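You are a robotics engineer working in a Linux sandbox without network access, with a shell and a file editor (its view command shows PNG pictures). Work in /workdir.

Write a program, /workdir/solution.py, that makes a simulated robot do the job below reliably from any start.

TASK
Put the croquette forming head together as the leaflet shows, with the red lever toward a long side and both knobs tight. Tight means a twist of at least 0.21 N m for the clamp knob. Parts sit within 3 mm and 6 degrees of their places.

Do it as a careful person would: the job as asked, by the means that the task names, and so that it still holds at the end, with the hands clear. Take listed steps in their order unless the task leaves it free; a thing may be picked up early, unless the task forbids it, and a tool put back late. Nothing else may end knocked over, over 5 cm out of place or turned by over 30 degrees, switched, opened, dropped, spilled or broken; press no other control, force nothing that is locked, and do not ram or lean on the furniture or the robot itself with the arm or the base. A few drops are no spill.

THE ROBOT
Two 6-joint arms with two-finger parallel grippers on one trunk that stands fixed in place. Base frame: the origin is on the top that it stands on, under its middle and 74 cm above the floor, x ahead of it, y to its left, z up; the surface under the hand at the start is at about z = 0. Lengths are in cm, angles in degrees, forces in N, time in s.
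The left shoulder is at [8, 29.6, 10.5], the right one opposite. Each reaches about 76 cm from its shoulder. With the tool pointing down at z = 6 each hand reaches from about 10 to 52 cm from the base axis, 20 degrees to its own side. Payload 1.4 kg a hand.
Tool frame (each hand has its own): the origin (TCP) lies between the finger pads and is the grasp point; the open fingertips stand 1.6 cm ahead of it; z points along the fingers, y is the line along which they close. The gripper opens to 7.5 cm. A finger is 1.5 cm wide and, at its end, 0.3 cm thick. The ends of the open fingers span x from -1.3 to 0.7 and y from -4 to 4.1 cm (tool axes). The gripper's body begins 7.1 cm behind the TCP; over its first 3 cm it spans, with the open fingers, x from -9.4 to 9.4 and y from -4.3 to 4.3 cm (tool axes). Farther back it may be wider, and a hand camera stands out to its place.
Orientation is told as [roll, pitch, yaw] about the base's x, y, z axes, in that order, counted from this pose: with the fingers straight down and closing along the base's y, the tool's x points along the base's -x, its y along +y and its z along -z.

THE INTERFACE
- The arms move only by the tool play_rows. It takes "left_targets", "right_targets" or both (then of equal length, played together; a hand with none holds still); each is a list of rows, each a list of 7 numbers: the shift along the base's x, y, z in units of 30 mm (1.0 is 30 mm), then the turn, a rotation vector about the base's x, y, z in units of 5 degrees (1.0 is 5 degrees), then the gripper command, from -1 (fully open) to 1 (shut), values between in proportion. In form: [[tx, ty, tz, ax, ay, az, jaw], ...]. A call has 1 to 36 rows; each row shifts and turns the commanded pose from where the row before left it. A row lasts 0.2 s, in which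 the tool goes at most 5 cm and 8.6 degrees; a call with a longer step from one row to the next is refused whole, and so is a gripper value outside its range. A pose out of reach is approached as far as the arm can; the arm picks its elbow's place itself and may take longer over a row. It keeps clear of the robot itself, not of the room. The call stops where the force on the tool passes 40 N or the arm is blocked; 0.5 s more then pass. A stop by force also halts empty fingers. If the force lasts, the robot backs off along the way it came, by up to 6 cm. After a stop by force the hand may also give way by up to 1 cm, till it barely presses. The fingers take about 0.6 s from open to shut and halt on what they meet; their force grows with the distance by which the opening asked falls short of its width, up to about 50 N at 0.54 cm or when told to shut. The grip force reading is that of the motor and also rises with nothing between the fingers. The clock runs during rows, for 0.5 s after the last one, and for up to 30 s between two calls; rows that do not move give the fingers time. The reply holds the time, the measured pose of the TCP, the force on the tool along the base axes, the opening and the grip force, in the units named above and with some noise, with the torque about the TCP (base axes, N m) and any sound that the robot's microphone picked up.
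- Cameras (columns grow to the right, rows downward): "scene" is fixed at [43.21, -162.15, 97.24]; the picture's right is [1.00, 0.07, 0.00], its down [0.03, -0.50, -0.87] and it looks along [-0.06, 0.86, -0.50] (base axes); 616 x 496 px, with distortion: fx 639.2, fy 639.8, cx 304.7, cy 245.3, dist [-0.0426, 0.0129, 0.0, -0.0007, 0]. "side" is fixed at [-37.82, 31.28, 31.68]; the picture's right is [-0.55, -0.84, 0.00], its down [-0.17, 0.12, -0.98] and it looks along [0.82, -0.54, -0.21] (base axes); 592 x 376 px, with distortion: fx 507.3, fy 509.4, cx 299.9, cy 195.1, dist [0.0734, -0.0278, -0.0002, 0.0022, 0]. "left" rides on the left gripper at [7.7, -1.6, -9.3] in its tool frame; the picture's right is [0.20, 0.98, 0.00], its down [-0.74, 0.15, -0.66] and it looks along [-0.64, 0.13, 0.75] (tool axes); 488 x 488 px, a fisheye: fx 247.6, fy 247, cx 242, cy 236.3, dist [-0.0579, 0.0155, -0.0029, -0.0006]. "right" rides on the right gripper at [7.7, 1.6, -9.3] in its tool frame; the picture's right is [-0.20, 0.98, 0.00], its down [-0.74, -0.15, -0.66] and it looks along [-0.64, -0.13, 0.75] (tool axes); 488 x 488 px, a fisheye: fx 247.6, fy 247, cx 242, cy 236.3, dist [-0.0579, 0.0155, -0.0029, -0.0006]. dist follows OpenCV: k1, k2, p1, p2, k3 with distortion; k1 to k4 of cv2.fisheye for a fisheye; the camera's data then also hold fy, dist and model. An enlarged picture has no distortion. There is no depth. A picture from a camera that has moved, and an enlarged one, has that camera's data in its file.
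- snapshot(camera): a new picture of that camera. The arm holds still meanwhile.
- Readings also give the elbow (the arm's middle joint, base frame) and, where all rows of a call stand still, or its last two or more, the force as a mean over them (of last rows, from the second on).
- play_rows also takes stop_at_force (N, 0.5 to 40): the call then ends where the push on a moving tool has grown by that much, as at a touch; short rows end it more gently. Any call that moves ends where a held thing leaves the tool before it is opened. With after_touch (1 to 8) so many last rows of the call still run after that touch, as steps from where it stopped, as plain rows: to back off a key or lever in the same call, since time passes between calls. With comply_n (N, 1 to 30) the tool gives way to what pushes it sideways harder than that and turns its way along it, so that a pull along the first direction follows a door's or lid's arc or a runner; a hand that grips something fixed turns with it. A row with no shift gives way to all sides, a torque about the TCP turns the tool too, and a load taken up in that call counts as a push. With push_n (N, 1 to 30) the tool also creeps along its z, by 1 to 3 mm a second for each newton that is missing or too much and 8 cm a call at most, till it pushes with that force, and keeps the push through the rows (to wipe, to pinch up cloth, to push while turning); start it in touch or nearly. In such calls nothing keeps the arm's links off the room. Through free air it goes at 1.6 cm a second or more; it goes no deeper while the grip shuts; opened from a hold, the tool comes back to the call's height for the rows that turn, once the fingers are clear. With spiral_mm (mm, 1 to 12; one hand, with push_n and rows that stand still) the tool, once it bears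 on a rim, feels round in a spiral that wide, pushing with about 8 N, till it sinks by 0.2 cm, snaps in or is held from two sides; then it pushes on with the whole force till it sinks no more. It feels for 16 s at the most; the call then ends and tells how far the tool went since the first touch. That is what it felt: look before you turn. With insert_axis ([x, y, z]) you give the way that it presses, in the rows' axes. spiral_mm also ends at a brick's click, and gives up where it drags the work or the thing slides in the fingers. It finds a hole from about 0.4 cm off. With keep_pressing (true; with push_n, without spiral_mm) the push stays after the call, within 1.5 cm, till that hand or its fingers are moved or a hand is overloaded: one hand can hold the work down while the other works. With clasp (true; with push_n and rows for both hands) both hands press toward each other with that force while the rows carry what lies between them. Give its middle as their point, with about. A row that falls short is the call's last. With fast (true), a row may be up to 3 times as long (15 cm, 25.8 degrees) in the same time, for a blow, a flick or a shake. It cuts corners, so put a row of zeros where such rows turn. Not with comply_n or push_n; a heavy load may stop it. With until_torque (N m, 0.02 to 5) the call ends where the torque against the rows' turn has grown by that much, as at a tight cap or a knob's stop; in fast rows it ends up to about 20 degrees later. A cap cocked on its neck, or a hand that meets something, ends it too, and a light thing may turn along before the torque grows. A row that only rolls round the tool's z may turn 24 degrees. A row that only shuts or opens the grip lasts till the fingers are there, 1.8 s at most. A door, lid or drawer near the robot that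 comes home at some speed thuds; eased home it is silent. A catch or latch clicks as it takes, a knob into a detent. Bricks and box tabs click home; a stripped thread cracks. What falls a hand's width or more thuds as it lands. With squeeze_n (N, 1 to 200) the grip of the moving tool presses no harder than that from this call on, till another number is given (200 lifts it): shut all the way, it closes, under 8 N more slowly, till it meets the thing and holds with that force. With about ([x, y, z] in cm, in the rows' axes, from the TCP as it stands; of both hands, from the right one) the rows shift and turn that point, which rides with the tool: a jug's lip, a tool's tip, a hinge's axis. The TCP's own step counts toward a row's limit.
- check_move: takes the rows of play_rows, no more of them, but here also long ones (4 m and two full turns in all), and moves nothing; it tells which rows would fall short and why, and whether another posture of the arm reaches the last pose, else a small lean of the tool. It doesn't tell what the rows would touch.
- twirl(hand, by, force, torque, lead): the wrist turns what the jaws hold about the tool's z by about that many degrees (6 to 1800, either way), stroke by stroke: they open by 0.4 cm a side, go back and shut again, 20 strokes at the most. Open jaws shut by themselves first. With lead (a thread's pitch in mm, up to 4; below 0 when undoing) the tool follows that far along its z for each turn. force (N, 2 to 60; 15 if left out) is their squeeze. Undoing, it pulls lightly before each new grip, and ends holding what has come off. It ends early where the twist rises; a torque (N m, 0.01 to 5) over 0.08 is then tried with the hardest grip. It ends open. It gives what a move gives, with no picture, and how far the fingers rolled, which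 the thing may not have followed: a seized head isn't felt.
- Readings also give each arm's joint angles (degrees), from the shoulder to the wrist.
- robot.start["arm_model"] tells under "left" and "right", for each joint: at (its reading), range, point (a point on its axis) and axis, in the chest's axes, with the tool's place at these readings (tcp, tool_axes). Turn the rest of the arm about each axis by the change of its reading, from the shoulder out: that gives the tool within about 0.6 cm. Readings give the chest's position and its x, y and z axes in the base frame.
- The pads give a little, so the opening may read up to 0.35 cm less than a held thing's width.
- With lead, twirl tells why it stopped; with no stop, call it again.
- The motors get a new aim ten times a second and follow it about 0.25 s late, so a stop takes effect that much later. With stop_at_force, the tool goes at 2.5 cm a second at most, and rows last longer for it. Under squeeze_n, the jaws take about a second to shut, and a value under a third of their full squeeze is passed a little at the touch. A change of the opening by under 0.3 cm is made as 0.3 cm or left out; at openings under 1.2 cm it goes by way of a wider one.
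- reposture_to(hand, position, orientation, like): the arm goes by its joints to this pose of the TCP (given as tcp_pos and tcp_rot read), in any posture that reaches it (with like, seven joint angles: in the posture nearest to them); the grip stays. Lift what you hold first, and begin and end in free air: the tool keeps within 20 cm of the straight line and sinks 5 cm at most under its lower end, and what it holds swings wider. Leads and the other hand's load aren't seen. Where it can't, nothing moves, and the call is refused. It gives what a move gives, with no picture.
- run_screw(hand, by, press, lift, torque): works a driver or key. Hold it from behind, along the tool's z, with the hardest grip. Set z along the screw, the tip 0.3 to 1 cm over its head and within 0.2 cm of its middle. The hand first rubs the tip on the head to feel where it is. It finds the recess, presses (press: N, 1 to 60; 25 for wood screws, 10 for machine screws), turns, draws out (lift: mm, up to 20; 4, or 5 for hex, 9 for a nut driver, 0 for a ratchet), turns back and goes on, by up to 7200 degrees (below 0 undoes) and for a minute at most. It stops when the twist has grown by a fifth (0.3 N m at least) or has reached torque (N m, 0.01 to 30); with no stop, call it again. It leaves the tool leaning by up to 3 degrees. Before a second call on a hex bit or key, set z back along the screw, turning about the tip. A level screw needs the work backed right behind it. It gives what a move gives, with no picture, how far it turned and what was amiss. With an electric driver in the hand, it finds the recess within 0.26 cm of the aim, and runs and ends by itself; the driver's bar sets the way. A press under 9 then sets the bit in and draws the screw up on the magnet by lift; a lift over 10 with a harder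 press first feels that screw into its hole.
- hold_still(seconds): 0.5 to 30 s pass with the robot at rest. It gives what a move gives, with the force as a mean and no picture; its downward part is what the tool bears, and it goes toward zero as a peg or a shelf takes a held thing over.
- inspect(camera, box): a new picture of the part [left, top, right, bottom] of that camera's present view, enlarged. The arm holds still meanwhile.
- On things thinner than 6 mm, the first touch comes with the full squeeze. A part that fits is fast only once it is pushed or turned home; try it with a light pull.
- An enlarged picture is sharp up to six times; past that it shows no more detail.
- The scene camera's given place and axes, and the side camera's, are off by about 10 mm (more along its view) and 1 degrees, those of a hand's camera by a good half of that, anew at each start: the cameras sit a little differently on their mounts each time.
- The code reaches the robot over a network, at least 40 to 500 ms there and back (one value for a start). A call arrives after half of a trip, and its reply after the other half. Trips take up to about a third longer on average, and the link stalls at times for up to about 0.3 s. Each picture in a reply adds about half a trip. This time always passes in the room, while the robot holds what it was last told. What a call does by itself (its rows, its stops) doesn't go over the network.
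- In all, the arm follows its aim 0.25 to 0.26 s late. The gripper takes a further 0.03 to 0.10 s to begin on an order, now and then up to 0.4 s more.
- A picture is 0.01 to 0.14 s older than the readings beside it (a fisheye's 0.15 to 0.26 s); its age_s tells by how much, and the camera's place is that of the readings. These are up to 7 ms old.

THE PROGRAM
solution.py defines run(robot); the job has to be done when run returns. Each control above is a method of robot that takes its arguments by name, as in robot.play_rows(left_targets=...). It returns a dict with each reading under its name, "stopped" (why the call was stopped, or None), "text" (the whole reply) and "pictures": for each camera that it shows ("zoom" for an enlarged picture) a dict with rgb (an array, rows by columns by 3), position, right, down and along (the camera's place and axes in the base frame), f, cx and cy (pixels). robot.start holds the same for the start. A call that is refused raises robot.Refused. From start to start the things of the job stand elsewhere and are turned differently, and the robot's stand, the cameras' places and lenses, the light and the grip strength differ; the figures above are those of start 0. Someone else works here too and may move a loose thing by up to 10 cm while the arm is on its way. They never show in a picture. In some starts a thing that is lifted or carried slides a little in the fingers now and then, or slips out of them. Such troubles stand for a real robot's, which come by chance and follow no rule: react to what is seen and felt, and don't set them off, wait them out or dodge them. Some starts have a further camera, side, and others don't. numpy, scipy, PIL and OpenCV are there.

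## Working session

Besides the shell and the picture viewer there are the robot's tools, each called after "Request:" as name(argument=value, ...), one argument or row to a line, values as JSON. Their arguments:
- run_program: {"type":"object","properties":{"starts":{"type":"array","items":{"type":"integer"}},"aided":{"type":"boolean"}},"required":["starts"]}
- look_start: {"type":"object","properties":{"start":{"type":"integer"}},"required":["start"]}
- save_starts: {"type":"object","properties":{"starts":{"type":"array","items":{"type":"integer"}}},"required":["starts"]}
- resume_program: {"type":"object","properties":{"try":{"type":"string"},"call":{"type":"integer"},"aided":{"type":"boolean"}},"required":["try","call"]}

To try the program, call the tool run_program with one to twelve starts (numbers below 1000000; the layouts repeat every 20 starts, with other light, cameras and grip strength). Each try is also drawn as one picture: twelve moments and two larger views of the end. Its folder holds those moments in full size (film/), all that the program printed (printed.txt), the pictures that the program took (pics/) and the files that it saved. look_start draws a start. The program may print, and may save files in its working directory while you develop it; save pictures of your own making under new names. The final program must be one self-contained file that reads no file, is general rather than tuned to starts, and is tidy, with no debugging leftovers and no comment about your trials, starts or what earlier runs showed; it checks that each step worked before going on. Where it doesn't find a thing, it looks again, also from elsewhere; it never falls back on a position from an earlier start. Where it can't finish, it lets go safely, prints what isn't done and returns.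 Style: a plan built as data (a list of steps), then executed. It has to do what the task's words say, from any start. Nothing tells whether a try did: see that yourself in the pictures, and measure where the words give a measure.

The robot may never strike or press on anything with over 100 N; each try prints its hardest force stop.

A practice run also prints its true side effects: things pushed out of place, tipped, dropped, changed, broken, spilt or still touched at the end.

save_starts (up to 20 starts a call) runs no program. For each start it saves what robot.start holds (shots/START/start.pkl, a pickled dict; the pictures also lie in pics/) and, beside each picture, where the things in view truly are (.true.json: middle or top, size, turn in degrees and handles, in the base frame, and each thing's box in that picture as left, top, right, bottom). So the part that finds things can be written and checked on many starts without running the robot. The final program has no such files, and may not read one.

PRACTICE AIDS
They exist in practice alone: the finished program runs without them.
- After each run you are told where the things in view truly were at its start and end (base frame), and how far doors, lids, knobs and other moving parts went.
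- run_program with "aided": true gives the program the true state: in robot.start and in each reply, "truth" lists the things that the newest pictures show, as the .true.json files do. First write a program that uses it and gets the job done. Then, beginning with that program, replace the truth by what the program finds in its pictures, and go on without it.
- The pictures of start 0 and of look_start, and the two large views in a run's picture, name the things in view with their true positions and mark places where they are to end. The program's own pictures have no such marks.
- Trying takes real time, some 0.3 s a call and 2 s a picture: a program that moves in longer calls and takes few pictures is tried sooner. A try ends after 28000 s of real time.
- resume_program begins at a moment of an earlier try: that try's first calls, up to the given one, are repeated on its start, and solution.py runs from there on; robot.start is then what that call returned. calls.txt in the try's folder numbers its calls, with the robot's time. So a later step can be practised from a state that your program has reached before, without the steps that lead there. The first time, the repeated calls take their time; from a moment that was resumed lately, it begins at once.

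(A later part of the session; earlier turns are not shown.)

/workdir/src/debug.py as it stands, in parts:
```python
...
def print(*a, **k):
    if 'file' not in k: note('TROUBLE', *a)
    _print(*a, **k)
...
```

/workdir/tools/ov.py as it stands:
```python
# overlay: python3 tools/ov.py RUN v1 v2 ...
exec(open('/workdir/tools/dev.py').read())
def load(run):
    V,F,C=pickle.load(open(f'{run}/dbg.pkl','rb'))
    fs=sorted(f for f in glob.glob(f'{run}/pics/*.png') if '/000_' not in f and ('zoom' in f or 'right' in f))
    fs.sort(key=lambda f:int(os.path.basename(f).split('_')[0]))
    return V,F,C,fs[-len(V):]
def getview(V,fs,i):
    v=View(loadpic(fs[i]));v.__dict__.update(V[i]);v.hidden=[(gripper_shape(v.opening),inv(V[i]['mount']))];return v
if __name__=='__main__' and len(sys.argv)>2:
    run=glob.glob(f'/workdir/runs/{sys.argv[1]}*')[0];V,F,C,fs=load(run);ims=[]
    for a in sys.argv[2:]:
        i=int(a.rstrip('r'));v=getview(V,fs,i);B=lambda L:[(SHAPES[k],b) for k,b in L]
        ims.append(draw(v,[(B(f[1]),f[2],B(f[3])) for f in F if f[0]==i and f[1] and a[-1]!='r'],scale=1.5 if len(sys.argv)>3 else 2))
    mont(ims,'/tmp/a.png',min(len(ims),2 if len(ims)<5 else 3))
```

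Request:
run_program(
  starts=[83,62,48,96,97,63,88,64,94,67,55,99],
  aided=true,
)

```text
start 83: the program ran to its end; ended at 476 s after 242 calls; force stops 0; side effects: none; picture: runs/032_start83/film.png
truly, at the start (base frame, cm): forming head plate middle [46.1, -14.4, 3.6], turned -117.0 degrees; iris jaw middle [41.5, 8.2, 1.5], turned -30.0 degrees; iris jaw middle [30.3, -9.6, 1.5], turned 81.0 degrees; iris jaw middle [16.9, 11.4, 1.5], turned -27.0 degrees; iris jaw middle [17.4, -2.9, 1.5], turned -142.0 degrees; iris jaw middle [34.1, 2.5, 1.5], turned 74.0 degrees; iris jaw middle [28.4, 10.5, 1.5], turned -120.0 degrees; drive ring middle [54.6, -32.4, 1.7], turned -35.0 degrees; bridge plate middle [26.0, -34.9, 0.5], turned -56.0 degrees; dough nozzle middle [43.8, -41.7, 1.7], turned 77.0 degrees; filling tube middle [15.2, -10.5, 2.2], turned 80.0 degrees; spacer sleeve middle [51.6, -0.4, 1.6], turned -73.0 degrees; spacer sleeve middle [32.0, -26.6, 1.6], turned -62.0 degrees; clamp knob middle [32.1, 16.1, 0.9], turned 51.0 degrees; clamp knob middle [60.8, -18.4, 0.9], turned 67.0 degrees; forming head leaflet middle [53.7, 16.9, 13.3], turned -45.0 degrees
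truly, at the end (base frame, cm): forming head plate middle [46.1, -14.4, 3.6], turned -117.0 degrees; iris jaw middle [48.4, -16.4, 3.1], turned -56.0 degrees; iris jaw middle [49.0, -13.3, 3.1], turned 3.0 degrees; iris jaw middle [45.4, -17.4, 3.1], turned -116.0 degrees; iris jaw middle [43.7, -12.3, 3.1], turned 121.0 degrees; iris jaw middle [46.6, -11.3, 3.1], turned 62.0 degrees; iris jaw middle [43.1, -15.3, 3.1], turned -177.0 degrees; drive ring middle [47.8, -15.4, 4.7], turned 63.0 degrees; bridge plate middle [26.0, -34.9, 0.5], turned -56.0 degrees; dough nozzle middle [43.8, -41.7, 1.7], turned 77.0 degrees; filling tube middle [15.2, -10.5, 2.2], turned 80.0 degrees; spacer sleeve middle [51.6, -0.4, 1.6], turned -73.0 degrees; spacer sleeve middle [32.0, -26.6, 1.6], turned -62.0 degrees; clamp knob middle [32.1, 16.1, 0.9], turned 51.0 degrees; clamp knob middle [60.8, -18.4, 0.9], turned 67.0 degrees
The forming head is put together.
calls 242 time 792 cpu 68 MB 470

start 62: the program ran to its end; ended at 459 s after 226 calls; force stops 0; side effects: none; picture: runs/032_start62/film.png
truly, at the start (base frame, cm): forming head plate middle [38.0, -13.6, 3.6], turned -56.0 degrees; iris jaw middle [19.2, -8.4, 1.5], turned 74.0 degrees; iris jaw middle [24.2, 13.9, 1.5], turned 123.0 degrees; iris jaw middle [20.2, 6.0, 1.5], turned -125.0 degrees; iris jaw middle [12.4, -17.8, 1.5], turned -93.0 degrees; iris jaw middle [34.7, 8.2, 1.5], turned -38.0 degrees; iris jaw middle [27.7, -0.3, 1.5], turned 39.0 degrees; drive ring middle [59.6, -24.7, 1.7], turned 125.0 degrees; bridge plate middle [22.7, -25.8, 0.5], turned 49.0 degrees; dough nozzle middle [66.9, -10.6, 1.7], turned 17.0 degrees; filling tube middle [31.8, -27.3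, 2.2], turned -80.0 degrees; spacer sleeve middle [40.1, -39.0, 1.6], turned -29.0 degrees; spacer sleeve middle [47.5, -40.7, 1.6], turned -107.0 degrees; clamp knob middle [42.1, 2.6, 0.9], turned -163.0 degrees; clamp knob middle [49.3, -1.3, 0.9], turned 59.0 degrees; forming head leaflet middle [53.9, 15.5, 13.3], turned -46.0 degrees
truly, at the end (base frame, cm): forming head plate middle [38.0, -13.6, 3.6], turned -56.0 degrees; iris jaw middle [40.9, -12.5, 3.1], turned 4.0 degrees; iris jaw middle [38.5, -10.5, 3.1], turned 65.0 degrees; iris jaw middle [35.6, -11.6, 3.1], turned 124.0 degrees; iris jaw middle [35.1, -14.7, 3.1], turned -176.0 degrees; iris jaw middle [37.5, -16.8, 3.1], turned -116.0 degrees; iris jaw middle [40.4, -15.7, 3.1], turned -56.0 degrees; drive ring middle [39.9, -12.4, 4.7], turned 124.0 degrees; bridge plate middle [22.7, -25.8, 0.5], turned 49.0 degrees; dough nozzle middle [66.9, -10.6, 1.7], turned 17.0 degrees; filling tube middle [31.8, -27.3, 2.2], turned -80.0 degrees; spacer sleeve middle [40.1, -39.0, 1.6], turned -29.0 degrees; spacer sleeve middle [47.5, -40.7, 1.6], turned -107.0 degrees; clamp knob middle [42.1, 2.6, 0.9], turned -163.0 degrees; clamp knob middle [49.3, -1.3, 0.9], turned 59.0 degrees
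The forming head is put together.
calls 226 time 746 cpu 64 MB 457

start 48: the program ran to its end; ended at 553 s after 278 calls; force stops 0; side effects: none; picture: runs/032_start48/film.png
truly, at the start (base frame, cm): forming head plate middle [50.6, -18.7, 3.6], turned -42.0 degrees; iris jaw middle [17.2, -24.8, 1.5], turned 140.0 degrees; iris jaw middle [34.8, -9.6, 1.5], turned 39.0 degrees; iris jaw middle [25.0, -15.6, 1.5], turned -21.0 degrees; iris jaw middle [29.5, 13.4, 1.5], turned 167.0 degrees; iris jaw middle [44.5, -0.1, 1.5], turned 165.0 degrees; iris jaw middle [35.8, 4.0, 1.5], turned 114.0 degrees; drive ring middle [62.6, -31.8, 1.7], turned 141.0 degrees; bridge plate middle [39.9, -29.1, 0.5], turned -40.0 degrees; dough nozzle middle [51.1, -41.0, 1.7], turned 78.0 degrees; filling tube middle [20.7, -6.3, 2.2], turned 62.0 degrees; spacer sleeve middle [38.3, -47.2, 1.6], turned -98.0 degrees; spacer sleeve middle [51.2, -48.6, 1.6], turned -25.0 degrees; clamp knob middle [38.4, -39.1, 0.9], turned -1.0 degrees; clamp knob middle [74.1, -19.7, 0.9], turned 152.0 degrees; forming head leaflet middle [58.6, 10.2, 13.3], turned -44.0 degrees
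truly, at the end (base frame, cm): forming head plate middle [50.6, -18.7, 3.6], turned -42.0 degrees; iris jaw middle [50.3, -15.6, 3.1], turned 78.0 degrees; iris jaw middle [50.7, -21.8, 3.1], turned -100.0 degrees; iris jaw middle [48.0, -20.5, 3.1], turned -164.0 degrees; iris jaw middle [53.3, -20.1, 3.1], turned -40.0 degrees; iris jaw middle [53.1, -16.9, 3.1], turned 19.0 degrees; iris jaw middle [47.7, -17.3, 3.1], turned 138.0 degrees; drive ring middle [52.0, -17.2, 4.7], turned 138.0 degrees; bridge plate middle [39.9, -29.1, 0.5], turned -40.0 degrees; dough nozzle middle [51.1, -41.0, 1.7], turned 78.0 degrees; filling tube middle [20.7, -6.3, 2.2], turned 62.0 degrees; spacer sleeve middle [38.3, -47.2, 1.6], turned -98.0 degrees; spacer sleeve middle [51.2, -48.6, 1.6], turned -25.0 degrees; clamp knob middle [38.4, -39.1, 0.9], turned -1.0 degrees; clamp knob middle [74.1, -19.7, 0.9], turned 152.0 degrees
The forming head is put together.
calls 278 time 820 cpu 63 MB 467

start 96: the program ran to its end; ended at 529 s after 229 calls; force stops 0; side effects: none; picture: runs/032_start96/film.png
truly, at the start (base frame, cm): forming head plate middle [40.2, -13.9, 3.6], turned -56.0 degrees; iris jaw middle [22.9, 20.8, 1.5], turned 160.0 degrees; iris jaw middle [12.4, -4.1, 1.5], turned -13.0 degrees; iris jaw middle [20.3, 0.6, 1.5], turned 136.0 degrees; iris jaw middle [9.5, 4.8, 1.5], turned -46.0 degrees; iris jaw middle [36.4, 9.6, 1.5], turned -3.0 degrees; iris jaw middle [23.3, 9.3, 1.5], turned -138.0 degrees; drive ring middle [55.1, -26.9, 1.7], turned 138.0 degrees; bridge plate middle [34.9, -37.1, 0.5], turned -17.0 degrees; dough nozzle middle [60.7, -10.2, 1.7], turned -95.0 degrees; filling tube middle [47.8,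 2.1, 2.2], turned 97.0 degrees; spacer sleeve middle [24.5, -18.5, 1.6], turned 46.0 degrees; spacer sleeve middle [65.2, -5.5, 1.6], turned 10.0 degrees; clamp knob middle [19.1, -9.3, 0.9], turned 110.0 degrees; clamp knob middle [19.2, -23.5, 0.9], turned 50.0 degrees; forming head leaflet middle [50.6, 20.1, 13.3], turned -46.0 degrees
truly, at the end (base frame, cm): forming head plate middle [40.2, -13.9, 3.6], turned -56.0 degrees; iris jaw middle [40.7, -10.7, 3.1], turned 64.0 degrees; iris jaw middle [39.7, -17.0, 3.1], turned -116.0 degrees; iris jaw middle [37.8, -11.8, 3.1], turned 124.0 degrees; iris jaw middle [43.1, -12.8, 3.1], turned 4.0 degrees; iris jaw middle [42.6, -15.9, 3.1], turned -56.0 degrees; iris jaw middle [37.3, -15.0, 3.1], turned -176.0 degrees; drive ring middle [41.9, -12.7, 4.7], turned 124.0 degrees; bridge plate middle [34.9, -37.1, 0.5], turned -17.0 degrees; dough nozzle middle [60.7, -10.2, 1.7], turned -95.0 degrees; filling tube middle [47.8, 2.1, 2.2], turned 97.0 degrees; spacer sleeve middle [24.5, -18.5, 1.6], turned 46.0 degrees; spacer sleeve middle [65.2, -5.5, 1.6], turned 10.0 degrees; clamp knob middle [19.1, -9.3, 0.9], turned 110.0 degrees; clamp knob middle [19.2, -23.5, 0.9], turned 50.0 degrees
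The forming head is put together.
calls 229 time 805 cpu 61 MB 467

start 97: the program ran to its end; ended at 590 s after 260 calls; force stops 0; side effects: none; picture: runs/032_start97/film.png
truly, at the start (base frame, cm): forming head plate middle [42.2, -23.0, 3.6], turned -51.0 degrees; iris jaw middle [29.9, -47.2, 1.5], turned 11.0 degrees; iris jaw middle [17.6, -34.4, 1.5], turned -22.0 degrees; iris jaw middle [12.2, -17.5, 1.5], turned -114.0 degrees; iris jaw middle [24.0, -7.5, 1.5], turned -85.0 degrees; iris jaw middle [36.9, -2.1, 1.5], turned -29.0 degrees; iris jaw middle [29.1, 4.2, 1.5], turned 78.0 degrees; drive ring middle [63.2, -28.0, 1.7], turned -45.0 degrees; bridge plate middle [31.0, -29.5, 0.5], turned -48.0 degrees; dough nozzle middle [49.0, -8.9, 1.7], turned -138.0 degrees; filling tube middle [42.7, -7.0, 2.2], turned 33.0 degrees; spacer sleeve middle [39.9, -42.5, 1.6], turned 108.0 degrees; spacer sleeve middle [31.8, -39.7, 1.6], turned 43.0 degrees; clamp knob middle [20.3, 7.1, 0.9], turned -58.0 degrees; clamp knob middle [58.2, -15.1, 0.9], turned 44.0 degrees; forming head leaflet middle [53.7, 9.8, 13.3], turned -45.0 degrees
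truly, at the end (base frame, cm): forming head plate middle [42.2, -23.0, 3.6], turned -51.0 degrees; iris jaw middle [39.6, -21.2, 3.1], turned 129.0 degrees; iris jaw middle [42.4, -19.9, 3.1], turned 69.0 degrees; iris jaw middle [41.9, -26.1, 3.1], turned -110.0 degrees; iris jaw middle [39.3, -24.3, 3.1], turned -170.0 degrees; iris jaw middle [44.7, -24.7, 3.1], turned -50.0 degrees; iris jaw middle [44.9, -21.6, 3.1], turned 9.0 degrees; drive ring middle [43.7, -21.6, 4.7], turned 130.0 degrees; bridge plate middle [31.0, -29.5, 0.5], turned -48.0 degrees; dough nozzle middle [49.0, -8.9, 1.7], turned -138.0 degrees; filling tube middle [42.7, -7.0, 2.2], turned 33.0 degrees; spacer sleeve middle [39.9, -42.5, 1.6], turned 108.0 degrees; spacer sleeve middle [31.8, -39.7, 1.6], turned 43.0 degrees; clamp knob middle [20.3, 7.1, 0.9], turned -58.0 degrees; clamp knob middle [58.2, -15.1, 0.9], turned 44.0 degrees
The forming head is put together.
calls 260 time 850 cpu 62 MB 456

start 63: the program ran to its end; ended at 514 s after 254 calls; force stops 0; side effects: none; picture: runs/032_start63/film.png
truly, at the start (base frame, cm): forming head plate middle [46.1, -14.4, 3.6], turned -117.0 degrees; iris jaw middle [41.5, 8.2, 1.5], turned -30.0 degrees; iris jaw middle [30.3, -9.6, 1.5], turned 81.0 degrees; iris jaw middle [16.9, 11.4, 1.5], turned -27.0 degrees; iris jaw middle [17.4, -2.9, 1.5], turned -142.0 degrees; iris jaw middle [34.1, 2.5, 1.5], turned 74.0 degrees; iris jaw middle [28.4, 10.5, 1.5], turned -120.0 degrees; drive ring middle [54.6, -32.4, 1.7], turned -35.0 degrees; bridge plate middle [26.0, -34.9, 0.5], turned -56.0 degrees; dough nozzle middle [43.8, -41.7, 1.7], turned 77.0 degrees; filling tube middle [15.2,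 -10.5, 2.2], turned 80.0 degrees; spacer sleeve middle [51.6, -0.4, 1.6], turned -73.0 degrees; spacer sleeve middle [32.0, -26.6, 1.6], turned -62.0 degrees; clamp knob middle [32.1, 16.1, 0.9], turned 51.0 degrees; clamp knob middle [60.8, -18.4, 0.9], turned 67.0 degrees; forming head leaflet middle [53.7, 16.9, 13.3], turned -45.0 degrees
truly, at the end (base frame, cm): forming head plate middle [46.1, -14.4, 3.6], turned -117.0 degrees; iris jaw middle [48.4, -16.4, 3.1], turned -56.0 degrees; iris jaw middle [43.1, -15.4, 3.1], turned -177.0 degrees; iris jaw middle [45.4, -17.4, 3.1], turned -116.0 degrees; iris jaw middle [43.7, -12.3, 3.1], turned 122.0 degrees; iris jaw middle [46.6, -11.3, 3.1], turned 61.0 degrees; iris jaw middle [49.0, -13.4, 3.1], turned 4.0 degrees; drive ring middle [47.9, -15.4, 4.7], turned 63.0 degrees; bridge plate middle [26.0, -34.9, 0.5], turned -56.0 degrees; dough nozzle middle [43.8, -41.7, 1.7], turned 77.0 degrees; filling tube middle [15.2, -10.5, 2.2], turned 80.0 degrees; spacer sleeve middle [51.6, -0.4, 1.6], turned -73.0 degrees; spacer sleeve middle [32.0, -26.6, 1.6], turned -62.0 degrees; clamp knob middle [32.1, 16.1, 0.9], turned 51.0 degrees; clamp knob middle [60.8, -18.4, 0.9], turned 67.0 degrees
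The forming head is put together.
calls 254 time 820 cpu 70 MB 466

start 88: the program ran to its end; ended at 573 s after 283 calls; force stops 0; side effects: none; picture: runs/032_start88/film.png
truly, at the start (base frame, cm): forming head plate middle [50.6, -18.7, 3.6], turned -42.0 degrees; iris jaw middle [17.2, -24.8, 1.5], turned 140.0 degrees; iris jaw middle [34.8, -9.6, 1.5], turned 39.0 degrees; iris jaw middle [25.0, -15.6, 1.5], turned -21.0 degrees; iris jaw middle [29.5, 13.4, 1.5], turned 167.0 degrees; iris jaw middle [44.5, -0.1, 1.5], turned 165.0 degrees; iris jaw middle [35.8, 4.0, 1.5], turned 114.0 degrees; drive ring middle [62.6, -31.8, 1.7], turned 141.0 degrees; bridge plate middle [39.9, -29.1, 0.5], turned -40.0 degrees; dough nozzle middle [51.1, -41.0, 1.7], turned 78.0 degrees; filling tube middle [20.7, -6.3, 2.2], turned 62.0 degrees; spacer sleeve middle [38.3, -47.2, 1.6], turned -98.0 degrees; spacer sleeve middle [51.2, -48.6, 1.6], turned -25.0 degrees; clamp knob middle [38.4, -39.1, 0.9], turned -1.0 degrees; clamp knob middle [74.1, -19.7, 0.9], turned 152.0 degrees; forming head leaflet middle [58.6, 10.2, 13.3], turned -44.0 degrees
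truly, at the end (base frame, cm): forming head plate middle [50.6, -18.6, 3.6], turned -41.0 degrees; iris jaw middle [50.3, -15.5, 3.1], turned 79.0 degrees; iris jaw middle [50.8, -21.7, 3.1], turned -101.0 degrees; iris jaw middle [48.0, -20.4, 3.1], turned -162.0 degrees; iris jaw middle [53.4, -20.0, 3.1], turned -40.0 degrees; iris jaw middle [53.1, -16.9, 3.1], turned 20.0 degrees; iris jaw middle [47.7, -17.3, 3.1], turned 138.0 degrees; drive ring middle [52.0, -17.2, 4.7], turned 138.0 degrees; bridge plate middle [39.9, -29.1, 0.5], turned -40.0 degrees; dough nozzle middle [51.1, -41.0, 1.7], turned 78.0 degrees; filling tube middle [20.7, -6.3, 2.2], turned 62.0 degrees; spacer sleeve middle [38.3, -47.2, 1.6], turned -98.0 degrees; spacer sleeve middle [51.2, -48.6, 1.6], turned -25.0 degrees; clamp knob middle [38.4, -39.1, 0.9], turned -1.0 degrees; clamp knob middle [74.1, -19.7, 0.9], turned 152.0 degrees
The forming head is put together.
calls 283 time 863 cpu 69 MB 470

start 64: the program ran to its end; ended at 517 s after 249 calls; force stops 0; side effects: none; picture: runs/032_start64/film.png
truly, at the start (base frame, cm): forming head plate middle [45.2, -30.2, 3.6], turned -43.0 degrees; iris jaw middle [29.5, -3.8, 1.5], turned 144.0 degrees; iris jaw middle [35.9, 1.5, 1.5], turned 52.0 degrees; iris jaw middle [25.1, -10.3, 1.5], turned 133.0 degrees; iris jaw middle [28.2, -22.9, 1.5], turned 39.0 degrees; iris jaw middle [33.7, -15.7, 1.5], turned -124.0 degrees; iris jaw middle [42.2, -4.8, 1.5], turned 151.0 degrees; drive ring middle [61.3, -39.9, 1.7], turned 131.0 degrees; bridge plate middle [27.0, -43.6, 0.5], turned 7.0 degrees; dough nozzle middle [61.3, -24.3, 1.7], turned -49.0 degrees; filling tube middle [56.1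, -19.1, 2.2], turned -61.0 degrees; spacer sleeve middle [48.4, -44.7, 1.6], turned -179.0 degrees; spacer sleeve middle [41.6, -55.5, 1.6], turned 146.0 degrees; clamp knob middle [23.6, -27.9, 0.9], turned 165.0 degrees; clamp knob middle [46.3, -12.2, 0.9], turned 172.0 degrees; forming head leaflet middle [61.7, 2.1, 13.3], turned -45.0 degrees
truly, at the end (base frame, cm): forming head plate middle [45.2, -30.2, 3.6], turned -43.0 degrees; iris jaw middle [42.3, -28.8, 3.1], turned 137.0 degrees; iris jaw middle [45.3, -33.3, 3.1], turned -102.0 degrees; iris jaw middle [47.7, -28.4, 3.1], turned 17.0 degrees; iris jaw middle [47.9, -31.6, 3.1], turned -40.0 degrees; iris jaw middle [42.5, -31.9, 3.1], turned -163.0 degrees; iris jaw middle [44.9, -27.0, 3.1], turned 76.0 degrees; drive ring middle [46.6, -28.5, 4.7], turned 137.0 degrees; bridge plate middle [27.0, -43.6, 0.5], turned 7.0 degrees; dough nozzle middle [61.3, -24.3, 1.7], turned -49.0 degrees; filling tube middle [56.1, -19.1, 2.2], turned -61.0 degrees; spacer sleeve middle [48.4, -44.7, 1.6], turned -179.0 degrees; spacer sleeve middle [41.6, -55.5, 1.6], turned 146.0 degrees; clamp knob middle [23.6, -27.9, 0.9], turned 165.0 degrees; clamp knob middle [46.3, -12.2, 0.9], turned 172.0 degrees
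The forming head is put together.
calls 249 time 778 cpu 61 MB 467

start 94: the program ran to its end; ended at 479 s after 243 calls; force stops 0; side effects: none; picture: runs/032_start94/film.png
truly, at the start (base frame, cm): forming head plate middle [40.7, -14.0, 3.6], turned -48.0 degrees; iris jaw middle [10.0, -7.3, 1.5], turned -150.0 degrees; iris jaw middle [40.8, 7.5, 1.5], turned -17.0 degrees; iris jaw middle [16.2, -23.0, 1.5], turned -10.0 degrees; iris jaw middle [31.3, 10.6, 1.5], turned 46.0 degrees; iris jaw middle [28.4, -3.4, 1.5], turned 170.0 degrees; iris jaw middle [14.1, 2.3, 1.5], turned 153.0 degrees; drive ring middle [57.7, -22.8, 1.7], turned 142.0 degrees; bridge plate middle [27.5, -36.1, 0.5], turned -20.0 degrees; dough nozzle middle [61.8, -8.7, 1.7], turned -143.0 degrees; filling tube middle [28.0, 17.8, 2.2], turned 114.0 degrees; spacer sleeve middle [44.0, -29.1, 1.6], turned 2.0 degrees; spacer sleeve middle [26.1, -15.8, 1.6], turned 151.0 degrees; clamp knob middle [47.9, -0.3, 0.9], turned 114.0 degrees; clamp knob middle [52.5, -5.3, 0.9], turned 30.0 degrees; forming head leaflet middle [53.0, 18.2, 13.3], turned -45.0 degrees
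truly, at the end (base frame, cm): forming head plate middle [40.7, -14.0, 3.6], turned -48.0 degrees; iris jaw middle [40.7, -10.8, 3.1], turned 71.0 degrees; iris jaw middle [40.5, -17.1, 3.1], turned -105.0 degrees; iris jaw middle [43.4, -12.5, 3.1], turned 12.0 degrees; iris jaw middle [43.3, -15.6, 3.1], turned -47.0 degrees; iris jaw middle [38.0, -12.4, 3.1], turned 132.0 degrees; iris jaw middle [37.9, -15.5, 3.1], turned -169.0 degrees; drive ring middle [42.2, -12.7, 4.7], turned 132.0 degrees; bridge plate middle [27.5, -36.1, 0.5], turned -20.0 degrees; dough nozzle middle [61.8, -8.7, 1.7], turned -143.0 degrees; filling tube middle [28.0, 17.8, 2.2], turned 114.0 degrees; spacer sleeve middle [44.0, -29.1, 1.6], turned 2.0 degrees; spacer sleeve middle [26.1, -15.8, 1.6], turned 151.0 degrees; clamp knob middle [47.9, -0.3, 0.9], turned 114.0 degrees; clamp knob middle [52.5, -5.3, 0.9], turned 30.0 degrees
The forming head is put together.
calls 243 time 747 cpu 60 MB 464

start 67: the program ran to its end; ended at 672 s after 315 calls; force stops 0; side effects: none; picture: runs/032_start67/film.png
truly, at the start (base frame, cm): forming head plate middle [46.5, -17.2, 3.6], turned -37.0 degrees; iris jaw middle [18.0, -33.2, 1.5], turned -95.0 degrees; iris jaw middle [22.6, -20.8, 1.5], turned -139.0 degrees; iris jaw middle [31.8, 10.6, 1.5], turned -103.0 degrees; iris jaw middle [30.3, -11.4, 1.5], turned -156.0 degrees; iris jaw middle [61.3, -11.6, 1.5], turned -135.0 degrees; iris jaw middle [40.0, -1.7, 1.5], turned -40.0 degrees; drive ring middle [62.9, -34.0, 1.7], turned -100.0 degrees; bridge plate middle [37.6, -29.9, 0.5], turned -44.0 degrees; dough nozzle middle [66.3, -16.4, 1.7], turned -114.0 degrees; filling tube middle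 [55.0, -4.4, 2.2], turned 3.0 degrees; spacer sleeve middle [36.4, -36.7, 1.6], turned 129.0 degrees; spacer sleeve middle [46.2, -41.8, 1.6], turned -120.0 degrees; clamp knob middle [30.9, -0.2, 0.9], turned -65.0 degrees; clamp knob middle [52.4, -43.5, 0.9], turned -62.0 degrees; forming head leaflet middle [58.4, 11.7, 13.3], turned -44.0 degrees
truly, at the end (base frame, cm): forming head plate middle [46.5, -17.2, 3.6], turned -37.0 degrees; iris jaw middle [48.9, -15.3, 3.1], turned 24.0 degrees; iris jaw middle [44.1, -19.3, 3.1], turned -157.0 degrees; iris jaw middle [49.4, -18.4, 3.1], turned -35.0 degrees; iris jaw middle [43.6, -16.2, 3.1], turned 143.0 degrees; iris jaw middle [46.0, -14.2, 3.1], turned 83.0 degrees; iris jaw middle [47.0, -20.4, 3.1], turned -96.0 degrees; drive ring middle [47.7, -15.5, 4.7], turned 143.0 degrees; bridge plate middle [37.6, -29.9, 0.5], turned -44.0 degrees; dough nozzle middle [66.3, -16.4, 1.7], turned -114.0 degrees; filling tube middle [55.0, -4.4, 2.2], turned 3.0 degrees; spacer sleeve middle [36.4, -36.7, 1.6], turned 129.0 degrees; spacer sleeve middle [46.2, -41.8, 1.6], turned -120.0 degrees; clamp knob middle [30.9, -0.2, 0.9], turned -65.0 degrees; clamp knob middle [52.4, -43.5, 0.9], turned -62.0 degrees
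The forming head is put together.
calls 315 time 951 cpu 69 MB 472

start 55: the program ran to its end; ended at 1377 s after 656 calls; force stops 0; side effects: none; picture: runs/032_start55/film.png
truly, at the start (base frame, cm): forming head plate middle [43.6, -24.4, 3.6], turned -40.0 degrees; iris jaw middle [26.4, -42.5, 1.5], turned -179.0 degrees; iris jaw middle [14.4, -2.0, 1.5], turned 19.0 degrees; iris jaw middle [25.8, -23.5, 1.5], turned -139.0 degrees; iris jaw middle [14.1, -25.0, 1.5], turned 54.0 degrees; iris jaw middle [39.2, -3.4, 1.5], turned -169.0 degrees; iris jaw middle [28.7, -15.1, 1.5], turned -148.0 degrees; drive ring middle [58.3, -35.4, 1.7], turned 135.0 degrees; bridge plate middle [36.6, -34.2, 0.5], turned -45.0 degrees; dough nozzle middle [47.3, -9.8, 1.7], turned -25.0 degrees; filling tube middle [25.2, -8.4, 2.2], turned -133.0 degrees; spacer sleeve middle [53.9, -20.7, 1.6], turned -21.0 degrees; spacer sleeve middle [68.1, -38.1, 1.6], turned -116.0 degrees; clamp knob middle [50.5, -15.8, 0.9], turned -22.0 degrees; clamp knob middle [45.1, -44.8, 0.9], turned -153.0 degrees; forming head leaflet middle [54.0, 8.1, 13.3], turned -44.0 degrees
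truly, at the end (base frame, cm): forming head plate middle [43.6, -24.4, 3.6], turned -40.0 degrees; iris jaw middle [46.4, -25.8, 3.1], turned -41.0 degrees; iris jaw middle [43.9, -27.5, 3.1], turned -100.0 degrees; iris jaw middle [41.0, -26.3, 3.1], turned -160.0 degrees; iris jaw middle [43.3, -21.3, 3.1], turned 80.0 degrees; iris jaw middle [46.5, -22.3, 4.0], turned 14.0 degrees; iris jaw middle [40.7, -23.2, 3.1], turned 140.0 degrees; drive ring middle [48.5, -19.5, 5.0], turned 150.0 degrees; bridge plate middle [36.6, -34.2, 0.5], turned -45.0 degrees; dough nozzle middle [47.3, -9.8, 1.7], turned -25.0 degrees; filling tube middle [25.2, -8.4, 2.2], turned -133.0 degrees; spacer sleeve middle [53.9, -20.7, 1.6], turned -21.0 degrees; spacer sleeve middle [68.1, -38.1, 1.6], turned -116.0 degrees; clamp knob middle [50.8, -15.3, 1.1], turned -22.0 degrees; clamp knob middle [45.1, -44.8, 0.9], turned -153.0 degrees
drive ring over the pegs: the arm stopped (stopped in row 14 (right hand): the held thing left the tool; the commanded pose is now the measured one)
drive ring over the pegs: no ring was found
drive ring over the pegs: no ring was found
drive ring over the pegs: no ring was found
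drive ring over the pegs: no ring was found
drive ring over the pegs: no ring was found
drive ring over the pegs: no ring was found
Not done: drive ring over the pegs
calls 656 time 1849 cpu 187 MB 466

start 99: the program ran to its end; ended at 1421 s after 677 calls; force stops 0; side effects: none; picture: runs/032_start99/film.png
truly, at the start (base frame, cm): forming head plate middle [39.6, -13.5, 3.6], turned -49.0 degrees; iris jaw middle [22.5, -27.3, 1.5], turned -159.0 degrees; iris jaw middle [43.6, 5.2, 1.5], turned 81.0 degrees; iris jaw middle [13.6, -6.3, 1.5], turned -161.0 degrees; iris jaw middle [31.6, 0.6, 1.5], turned 40.0 degrees; iris jaw middle [18.4, 8.6, 1.5], turned 82.0 degrees; iris jaw middle [27.5, 18.1, 1.5], turned 153.0 degrees; drive ring middle [55.3, -25.9, 1.7], turned 134.0 degrees; bridge plate middle [29.7, -33.3, 0.5], turned -131.0 degrees; dough nozzle middle [61.2, -9.1, 1.7], turned -47.0 degrees; filling tube middle [31.0, -20.8, 2.2], turned -77.0 degrees; spacer sleeve middle [39.6, -41.1, 1.6], turned -10.0 degrees; spacer sleeve middle [51.6, -8.5, 1.6], turned -145.0 degrees; clamp knob middle [54.3, -13.0, 0.9], turned -106.0 degrees; clamp knob middle [30.9, -42.7, 0.9], turned -171.0 degrees; forming head leaflet middle [51.6, 19.5, 13.3], turned -45.0 degrees
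truly, at the end (base frame, cm): forming head plate middle [39.6, -13.5, 3.6], turned -49.0 degrees; iris jaw middle [36.9, -15.0, 3.1], turned -169.0 degrees; iris jaw middle [36.3, 1.3, 1.4], turned 19.0 degrees; iris jaw middle [37.0, -11.8, 3.1], turned 131.0 degrees; iris jaw middle [39.5, -16.6, 3.1], turned -109.0 degrees; iris jaw middle [42.3, -15.2, 3.1], turned -49.0 degrees; iris jaw middle [42.4, -12.2, 3.1], turned 13.0 degrees; drive ring middle [55.3, -25.9, 1.7], turned 134.0 degrees; bridge plate middle [29.7, -33.3, 0.5], turned -131.0 degrees; dough nozzle middle [61.2, -9.1, 1.7], turned -47.0 degrees; filling tube middle [31.0, -20.8, 2.2], turned -77.0 degrees; spacer sleeve middle [39.6, -41.1, 1.6], turned -10.0 degrees; spacer sleeve middle [51.6, -8.5, 1.6], turned -145.0 degrees; clamp knob middle [54.3, -13.0, 0.9], turned -106.0 degrees; clamp knob middle [30.9, -42.7, 0.9], turned -171.0 degrees
jaw 5 on its pin: the arm stopped (stopped in row 5 (right hand): the held thing left the tool; the commanded pose is now the measured one)
jaw 6 on its pin: no jaw was found
jaw 6 on its pin: no jaw was found
jaw 6 on its pin: no jaw was found
jaw 6 on its pin: no jaw was found
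jaw 6 on its pin: no jaw was found
jaw 6 on its pin: no jaw was found
jaw 6 on its pin: no jaw was found
Not done: jaw 6 on its pin; drive ring over the pegs
calls 677 time 1766 cpu 205 MB 466
```

```bash
cd /workdir; python3 tools/t32.py 032; cat tools/t27.py; python3 - <<'EOF'
import pickle,numpy as np
np.set_printoptions(precision=1,suppress=True,linewidth=200)
for run,name in (('032_start55','drive ring'),('032_start99','iris jaw')):
    d=pickle.load(open('/workdir/runs/%s/dbg.pkl'%run,'rb'))
    k=[n for n,c in enumerate(d[2],1) if c[2].get('stopped')][0]
    print(run,k)
    for n in range(k-4,k+4):
        c=d[2][n-1]; r=c[2]; tr=r.get('truth') or []
        print(n,c[0],r.get('t'),r.get('right_tcp_pos'),r.get('right_tcp_rot'),r.get('right_force'),r.get('right_grip_width'),[(t['centre'],t['yaw'],t['tilt']) for t in tr if name==t['name'] and (name!='iris jaw' or t['tilt'] or t['centre'][2]>3.2)])
    for n in range(k+4,len(d[2]),60):
        tr=d[2][n-1][2].get('truth') or []
        print(n,[(t['name'],t['centre'],t['yaw'],t['tilt'],t['foot_top_z']) for t in tr if t['tilt']])
EOF
```

```text
032_start48 s6  1  1  0  1  0  0 99 | end  2  1  0  0 -2  2  0
032_start55 s6 -1 99  0  0  0  0 99 | s6 -1 99  0  0  0  0 99 | end -1 99  0  0  0  0 99
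032_start62 s6  0  0  1  0  0  0 99 | end  0  0  1  0  0  0  0
032_start63 s6  0  0  0 -1  0 -1 99 | end  1  1  1 -2 -1  0  0
032_start64 s6  0  1  0  1  0  0 99 | end  3  0 -1  0  0  1  0
032_start67 s6  0  0  0  0  0  1 99 | end  2  1  0  0  0  1  0
032_start83 s6  0  0  0  0 -1  1 99 | end  1  1  0 -1 -2  0  0
032_start88 s6  0  1  0  1  1  0 99 | end  1  1  0 -1 -1  0 -1
032_start94 s6 -1  0  0  1  0  2 99 | end  1  0 -1  0 -1  3  0
032_start96 s6  0  0  0  0  0  0 99 | end  0  0  0  0  0  0  0
032_start97 s6  0  0  0  0  1  1 99 | end  1  0  0  0  1  1  1
032_start99  | end  0  2 99  0  0  0 99
# crops around a point in the views from call n on: t27.py RUN n x y
exec(open('/workdir/tools/ov.py').read().split("if __name__")[0])
run=glob.glob(f'/workdir/runs/{sys.argv[1]}*')[0];V,F,C,fs=load(run);n0=int(sys.argv[2]);p=np.array([float(sys.argv[3]),float(sys.argv[4]),2.0])
c=[]
for i,d in enumerate(V):
    if d['n']<n0: continue
    v=getview(V,fs,i);q=apply(inv(v.T),p[None]);uv=v.project(q)[0]
    if v.shows(uv[None],12)[0] and q[0,2]>0: c.append((np.linalg.norm(q),i,uv,v))
c.sort(key=lambda t:t[0]);ims=[]
for dist,i,uv,v in c[:12]:
    h=int(v.fx*7/dist) if hasattr(v,'fx') else 70
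    im=Image.fromarray(v.rgb).crop((int(uv[0]-h),int(uv[1]-h),int(uv[0]+h),int(uv[1]+h))).resize((300,300),Image.BICUBIC);ims.append(im);print(i,V[i]['n'],round(dist,1))
mont(ims,'/tmp/a.png',4)
032_start55 229
225 play_rows 452.0 [55.75, -40.61, 1.94] [0.0, -15.8, -12.4] [3.1, -0.5, 1.5] 4.2 [([58.3, -35.7, 1.7], 135.0, 0)]
226 play_rows 453.6 [55.26, -40.58, 2.25] [-0.2, -14.1, -12.4] [-1.2, 0.0, -3.6] 4.2 [([57.9, -35.6, 1.9], 135.0, 2)]
227 play_rows 455.2 [54.35, -40.42, 3.4] [-0.5, -12.8, -12.3] [0.5, 1.0, -5.2] 4.2 [([57.0, -35.5, 2.9], 134.0, 3)]
228 inspect None None None None None [([57.0, -35.5, 2.9], 134.0, 3)]
229 play_rows 459.5 [43.41, -28.36, 11.81] [-0.2, -15.2, -7.7] [0.0, -0.2, 0.7] 0.0 [([48.5, -19.5, 5.0], 150.0, 15)]
230 play_rows 460.3 [43.4, -28.36, 11.81] [-0.1, -15.2, -7.7] [0.8, 0.1, 0.3] 0.0 [([48.5, -19.5, 5.0], 150.0, 15)]
231 play_rows 461.5 [43.4, -28.36, 11.81] [-0.1, -15.2, -7.7] [-0.2, -0.7, 0.0] 0.0 [([48.5, -19.5, 5.0], 150.0, 15)]
232 play_rows 464.3 [42.24, -27.17, 12.95] [-1.2, -6.5, 24.7] [-1.4, -0.7, 0.0] 0.6 [([48.5, -19.5, 5.0], 150.0, 15)]
233 [('iris jaw', [46.5, -22.3, 4.0], 14.0, 17, [1.7, 6.3]), ('drive ring', [48.5, -19.5, 5.0], 150.0, 15, [1.0, 9.1]), ('clamp knob', [50.8, -15.3, 1.1], -22.0, 15, [-0.3, 2.5])]
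293 [('iris jaw', [46.5, -22.3, 4.0], 14.0, 17, [1.7, 6.3]), ('drive ring', [48.5, -19.5, 5.0], 150.0, 15, [1.0, 9.1]), ('clamp knob', [50.8, -15.3, 1.1], -22.0, 15, [-0.3, 2.5])]
353 [('iris jaw', [46.5, -22.3, 4.0], 14.0, 17, [1.7, 6.3]), ('drive ring', [48.5, -19.5, 5.0], 150.0, 15, [1.0, 9.1]), ('clamp knob', [50.8, -15.3, 1.1], -22.0, 15, [-0.3, 2.5])]
413 [('iris jaw', [46.5, -22.3, 4.0], 14.0, 17, [1.7, 6.3]), ('drive ring', [48.5, -19.5, 5.0], 150.0, 15, [1.0, 9.1]), ('clamp knob', [50.8, -15.3, 1.1], -22.0, 15, [-0.3, 2.5])]
473 [('iris jaw', [46.5, -22.3, 4.0], 14.0, 17, [1.7, 6.3]), ('drive ring', [48.5, -19.5, 5.0], 150.0, 15, [1.0, 9.1]), ('clamp knob', [50.8, -15.3, 1.1], -22.0, 15, [-0.3, 2.5])]
533 [('iris jaw', [46.5, -22.3, 4.0], 14.0, 17, [1.7, 6.3]), ('drive ring', [48.5, -19.5, 5.0], 150.0, 15, [1.0, 9.1]), ('clamp knob', [50.8, -15.3, 1.1], -22.0, 15, [-0.3, 2.5])]
593 [('iris jaw', [46.5, -22.3, 4.0], 14.0, 17, [1.7, 6.3]), ('drive ring', [48.5, -19.5, 5.0], 150.0, 15, [1.0, 9.1]), ('clamp knob', [50.8, -15.3, 1.1], -22.0, 15, [-0.3, 2.5])]
653 [('iris jaw', [46.5, -22.3, 4.0], 14.0, 17, [1.7, 6.3]), ('drive ring', [48.5, -19.5, 5.0], 150.0, 15, [1.0, 9.1]), ('clamp knob', [50.8, -15.3, 1.1], -22.0, 15, [-0.3, 2.5])]
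032_start99 157
153 play_rows 317.6 [42.92, 4.0, 3.44] [3.7, -18.6, 61.3] [-1.7, 0.2, -0.3] 1.06 []
154 play_rows 319.4 [43.02, 4.08, 5.85] [3.6, -18.8, 61.3] [-2.1, -1.2, -0.8] 1.06 [([43.7, 5.3, 4.1], 80.0, 0)]
155 play_rows 321.0 [42.54, 3.35, 7.71] [3.9, -18.2, 61.1] [1.6, 1.7, -1.1] 1.06 [([43.1, 4.6, 5.9], 80.0, 0)]
156 inspect None None None None None [([43.1, 4.6, 5.9], 80.0, 0)]
157 play_rows 322.9 [42.72, 3.39, 9.94] [3.1, -20.2, 61.4] [-0.6, 0.2, -0.1] 0.0 [([36.3, 1.3, 1.4], 18.0, 146)]
158 play_rows 323.7 [42.72, 3.39, 9.95] [3.1, -20.2, 61.4] [0.8, 0.9, 0.4] 0.0 [([36.3, 1.3, 1.4], 19.0, 145)]
159 play_rows 324.9 [42.72, 3.39, 9.95] [3.1, -20.2, 61.4] [-0.5, 0.1, 0.2] 0.0 [([36.3, 1.3, 1.4], 19.0, 145)]
160 play_rows 328.1 [38.73, -16.8, 12.67] [1.1, -2.8, 35.2] [0.9, 2.5, 1.1] 0.59 [([36.3, 1.3, 1.4], 19.0, 145)]
161 [('iris jaw', [36.3, 1.3, 1.4], 19.0, 145, [-1.5, 4.4])]
221 [('iris jaw', [36.3, 1.3, 1.4], 19.0, 145, [-1.5, 4.4])]
281 [('iris jaw', [36.3, 1.3, 1.4], 19.0, 145, [-1.5, 4.4])]
341 [('iris jaw', [36.3, 1.3, 1.4], 19.0, 145, [-1.5, 4.4])]
401 [('iris jaw', [36.3, 1.3, 1.4], 19.0, 145, [-1.5, 4.4])]
461 [('iris jaw', [36.3, 1.3, 1.4], 19.0, 145, [-1.5, 4.4])]
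521 [('iris jaw', [36.3, 1.3, 1.4], 19.0, 145, [-1.5, 4.4])]
581 [('iris jaw', [36.3, 1.3, 1.4], 19.0, 145, [-1.5, 4.4])]
641 [('iris jaw', [36.3, 1.3, 1.4], 19.0, 145, [-1.5, 4.4])]
```

```bash
cd /workdir && python3 tools/t27.py 032_start99 158 36 1.3 >/dev/null && cp /tmp/a.png /tmp/b.png && python3 tools/t27.py 032_start55 230 47 -21 > /dev/null
```

```text
(no output)
```

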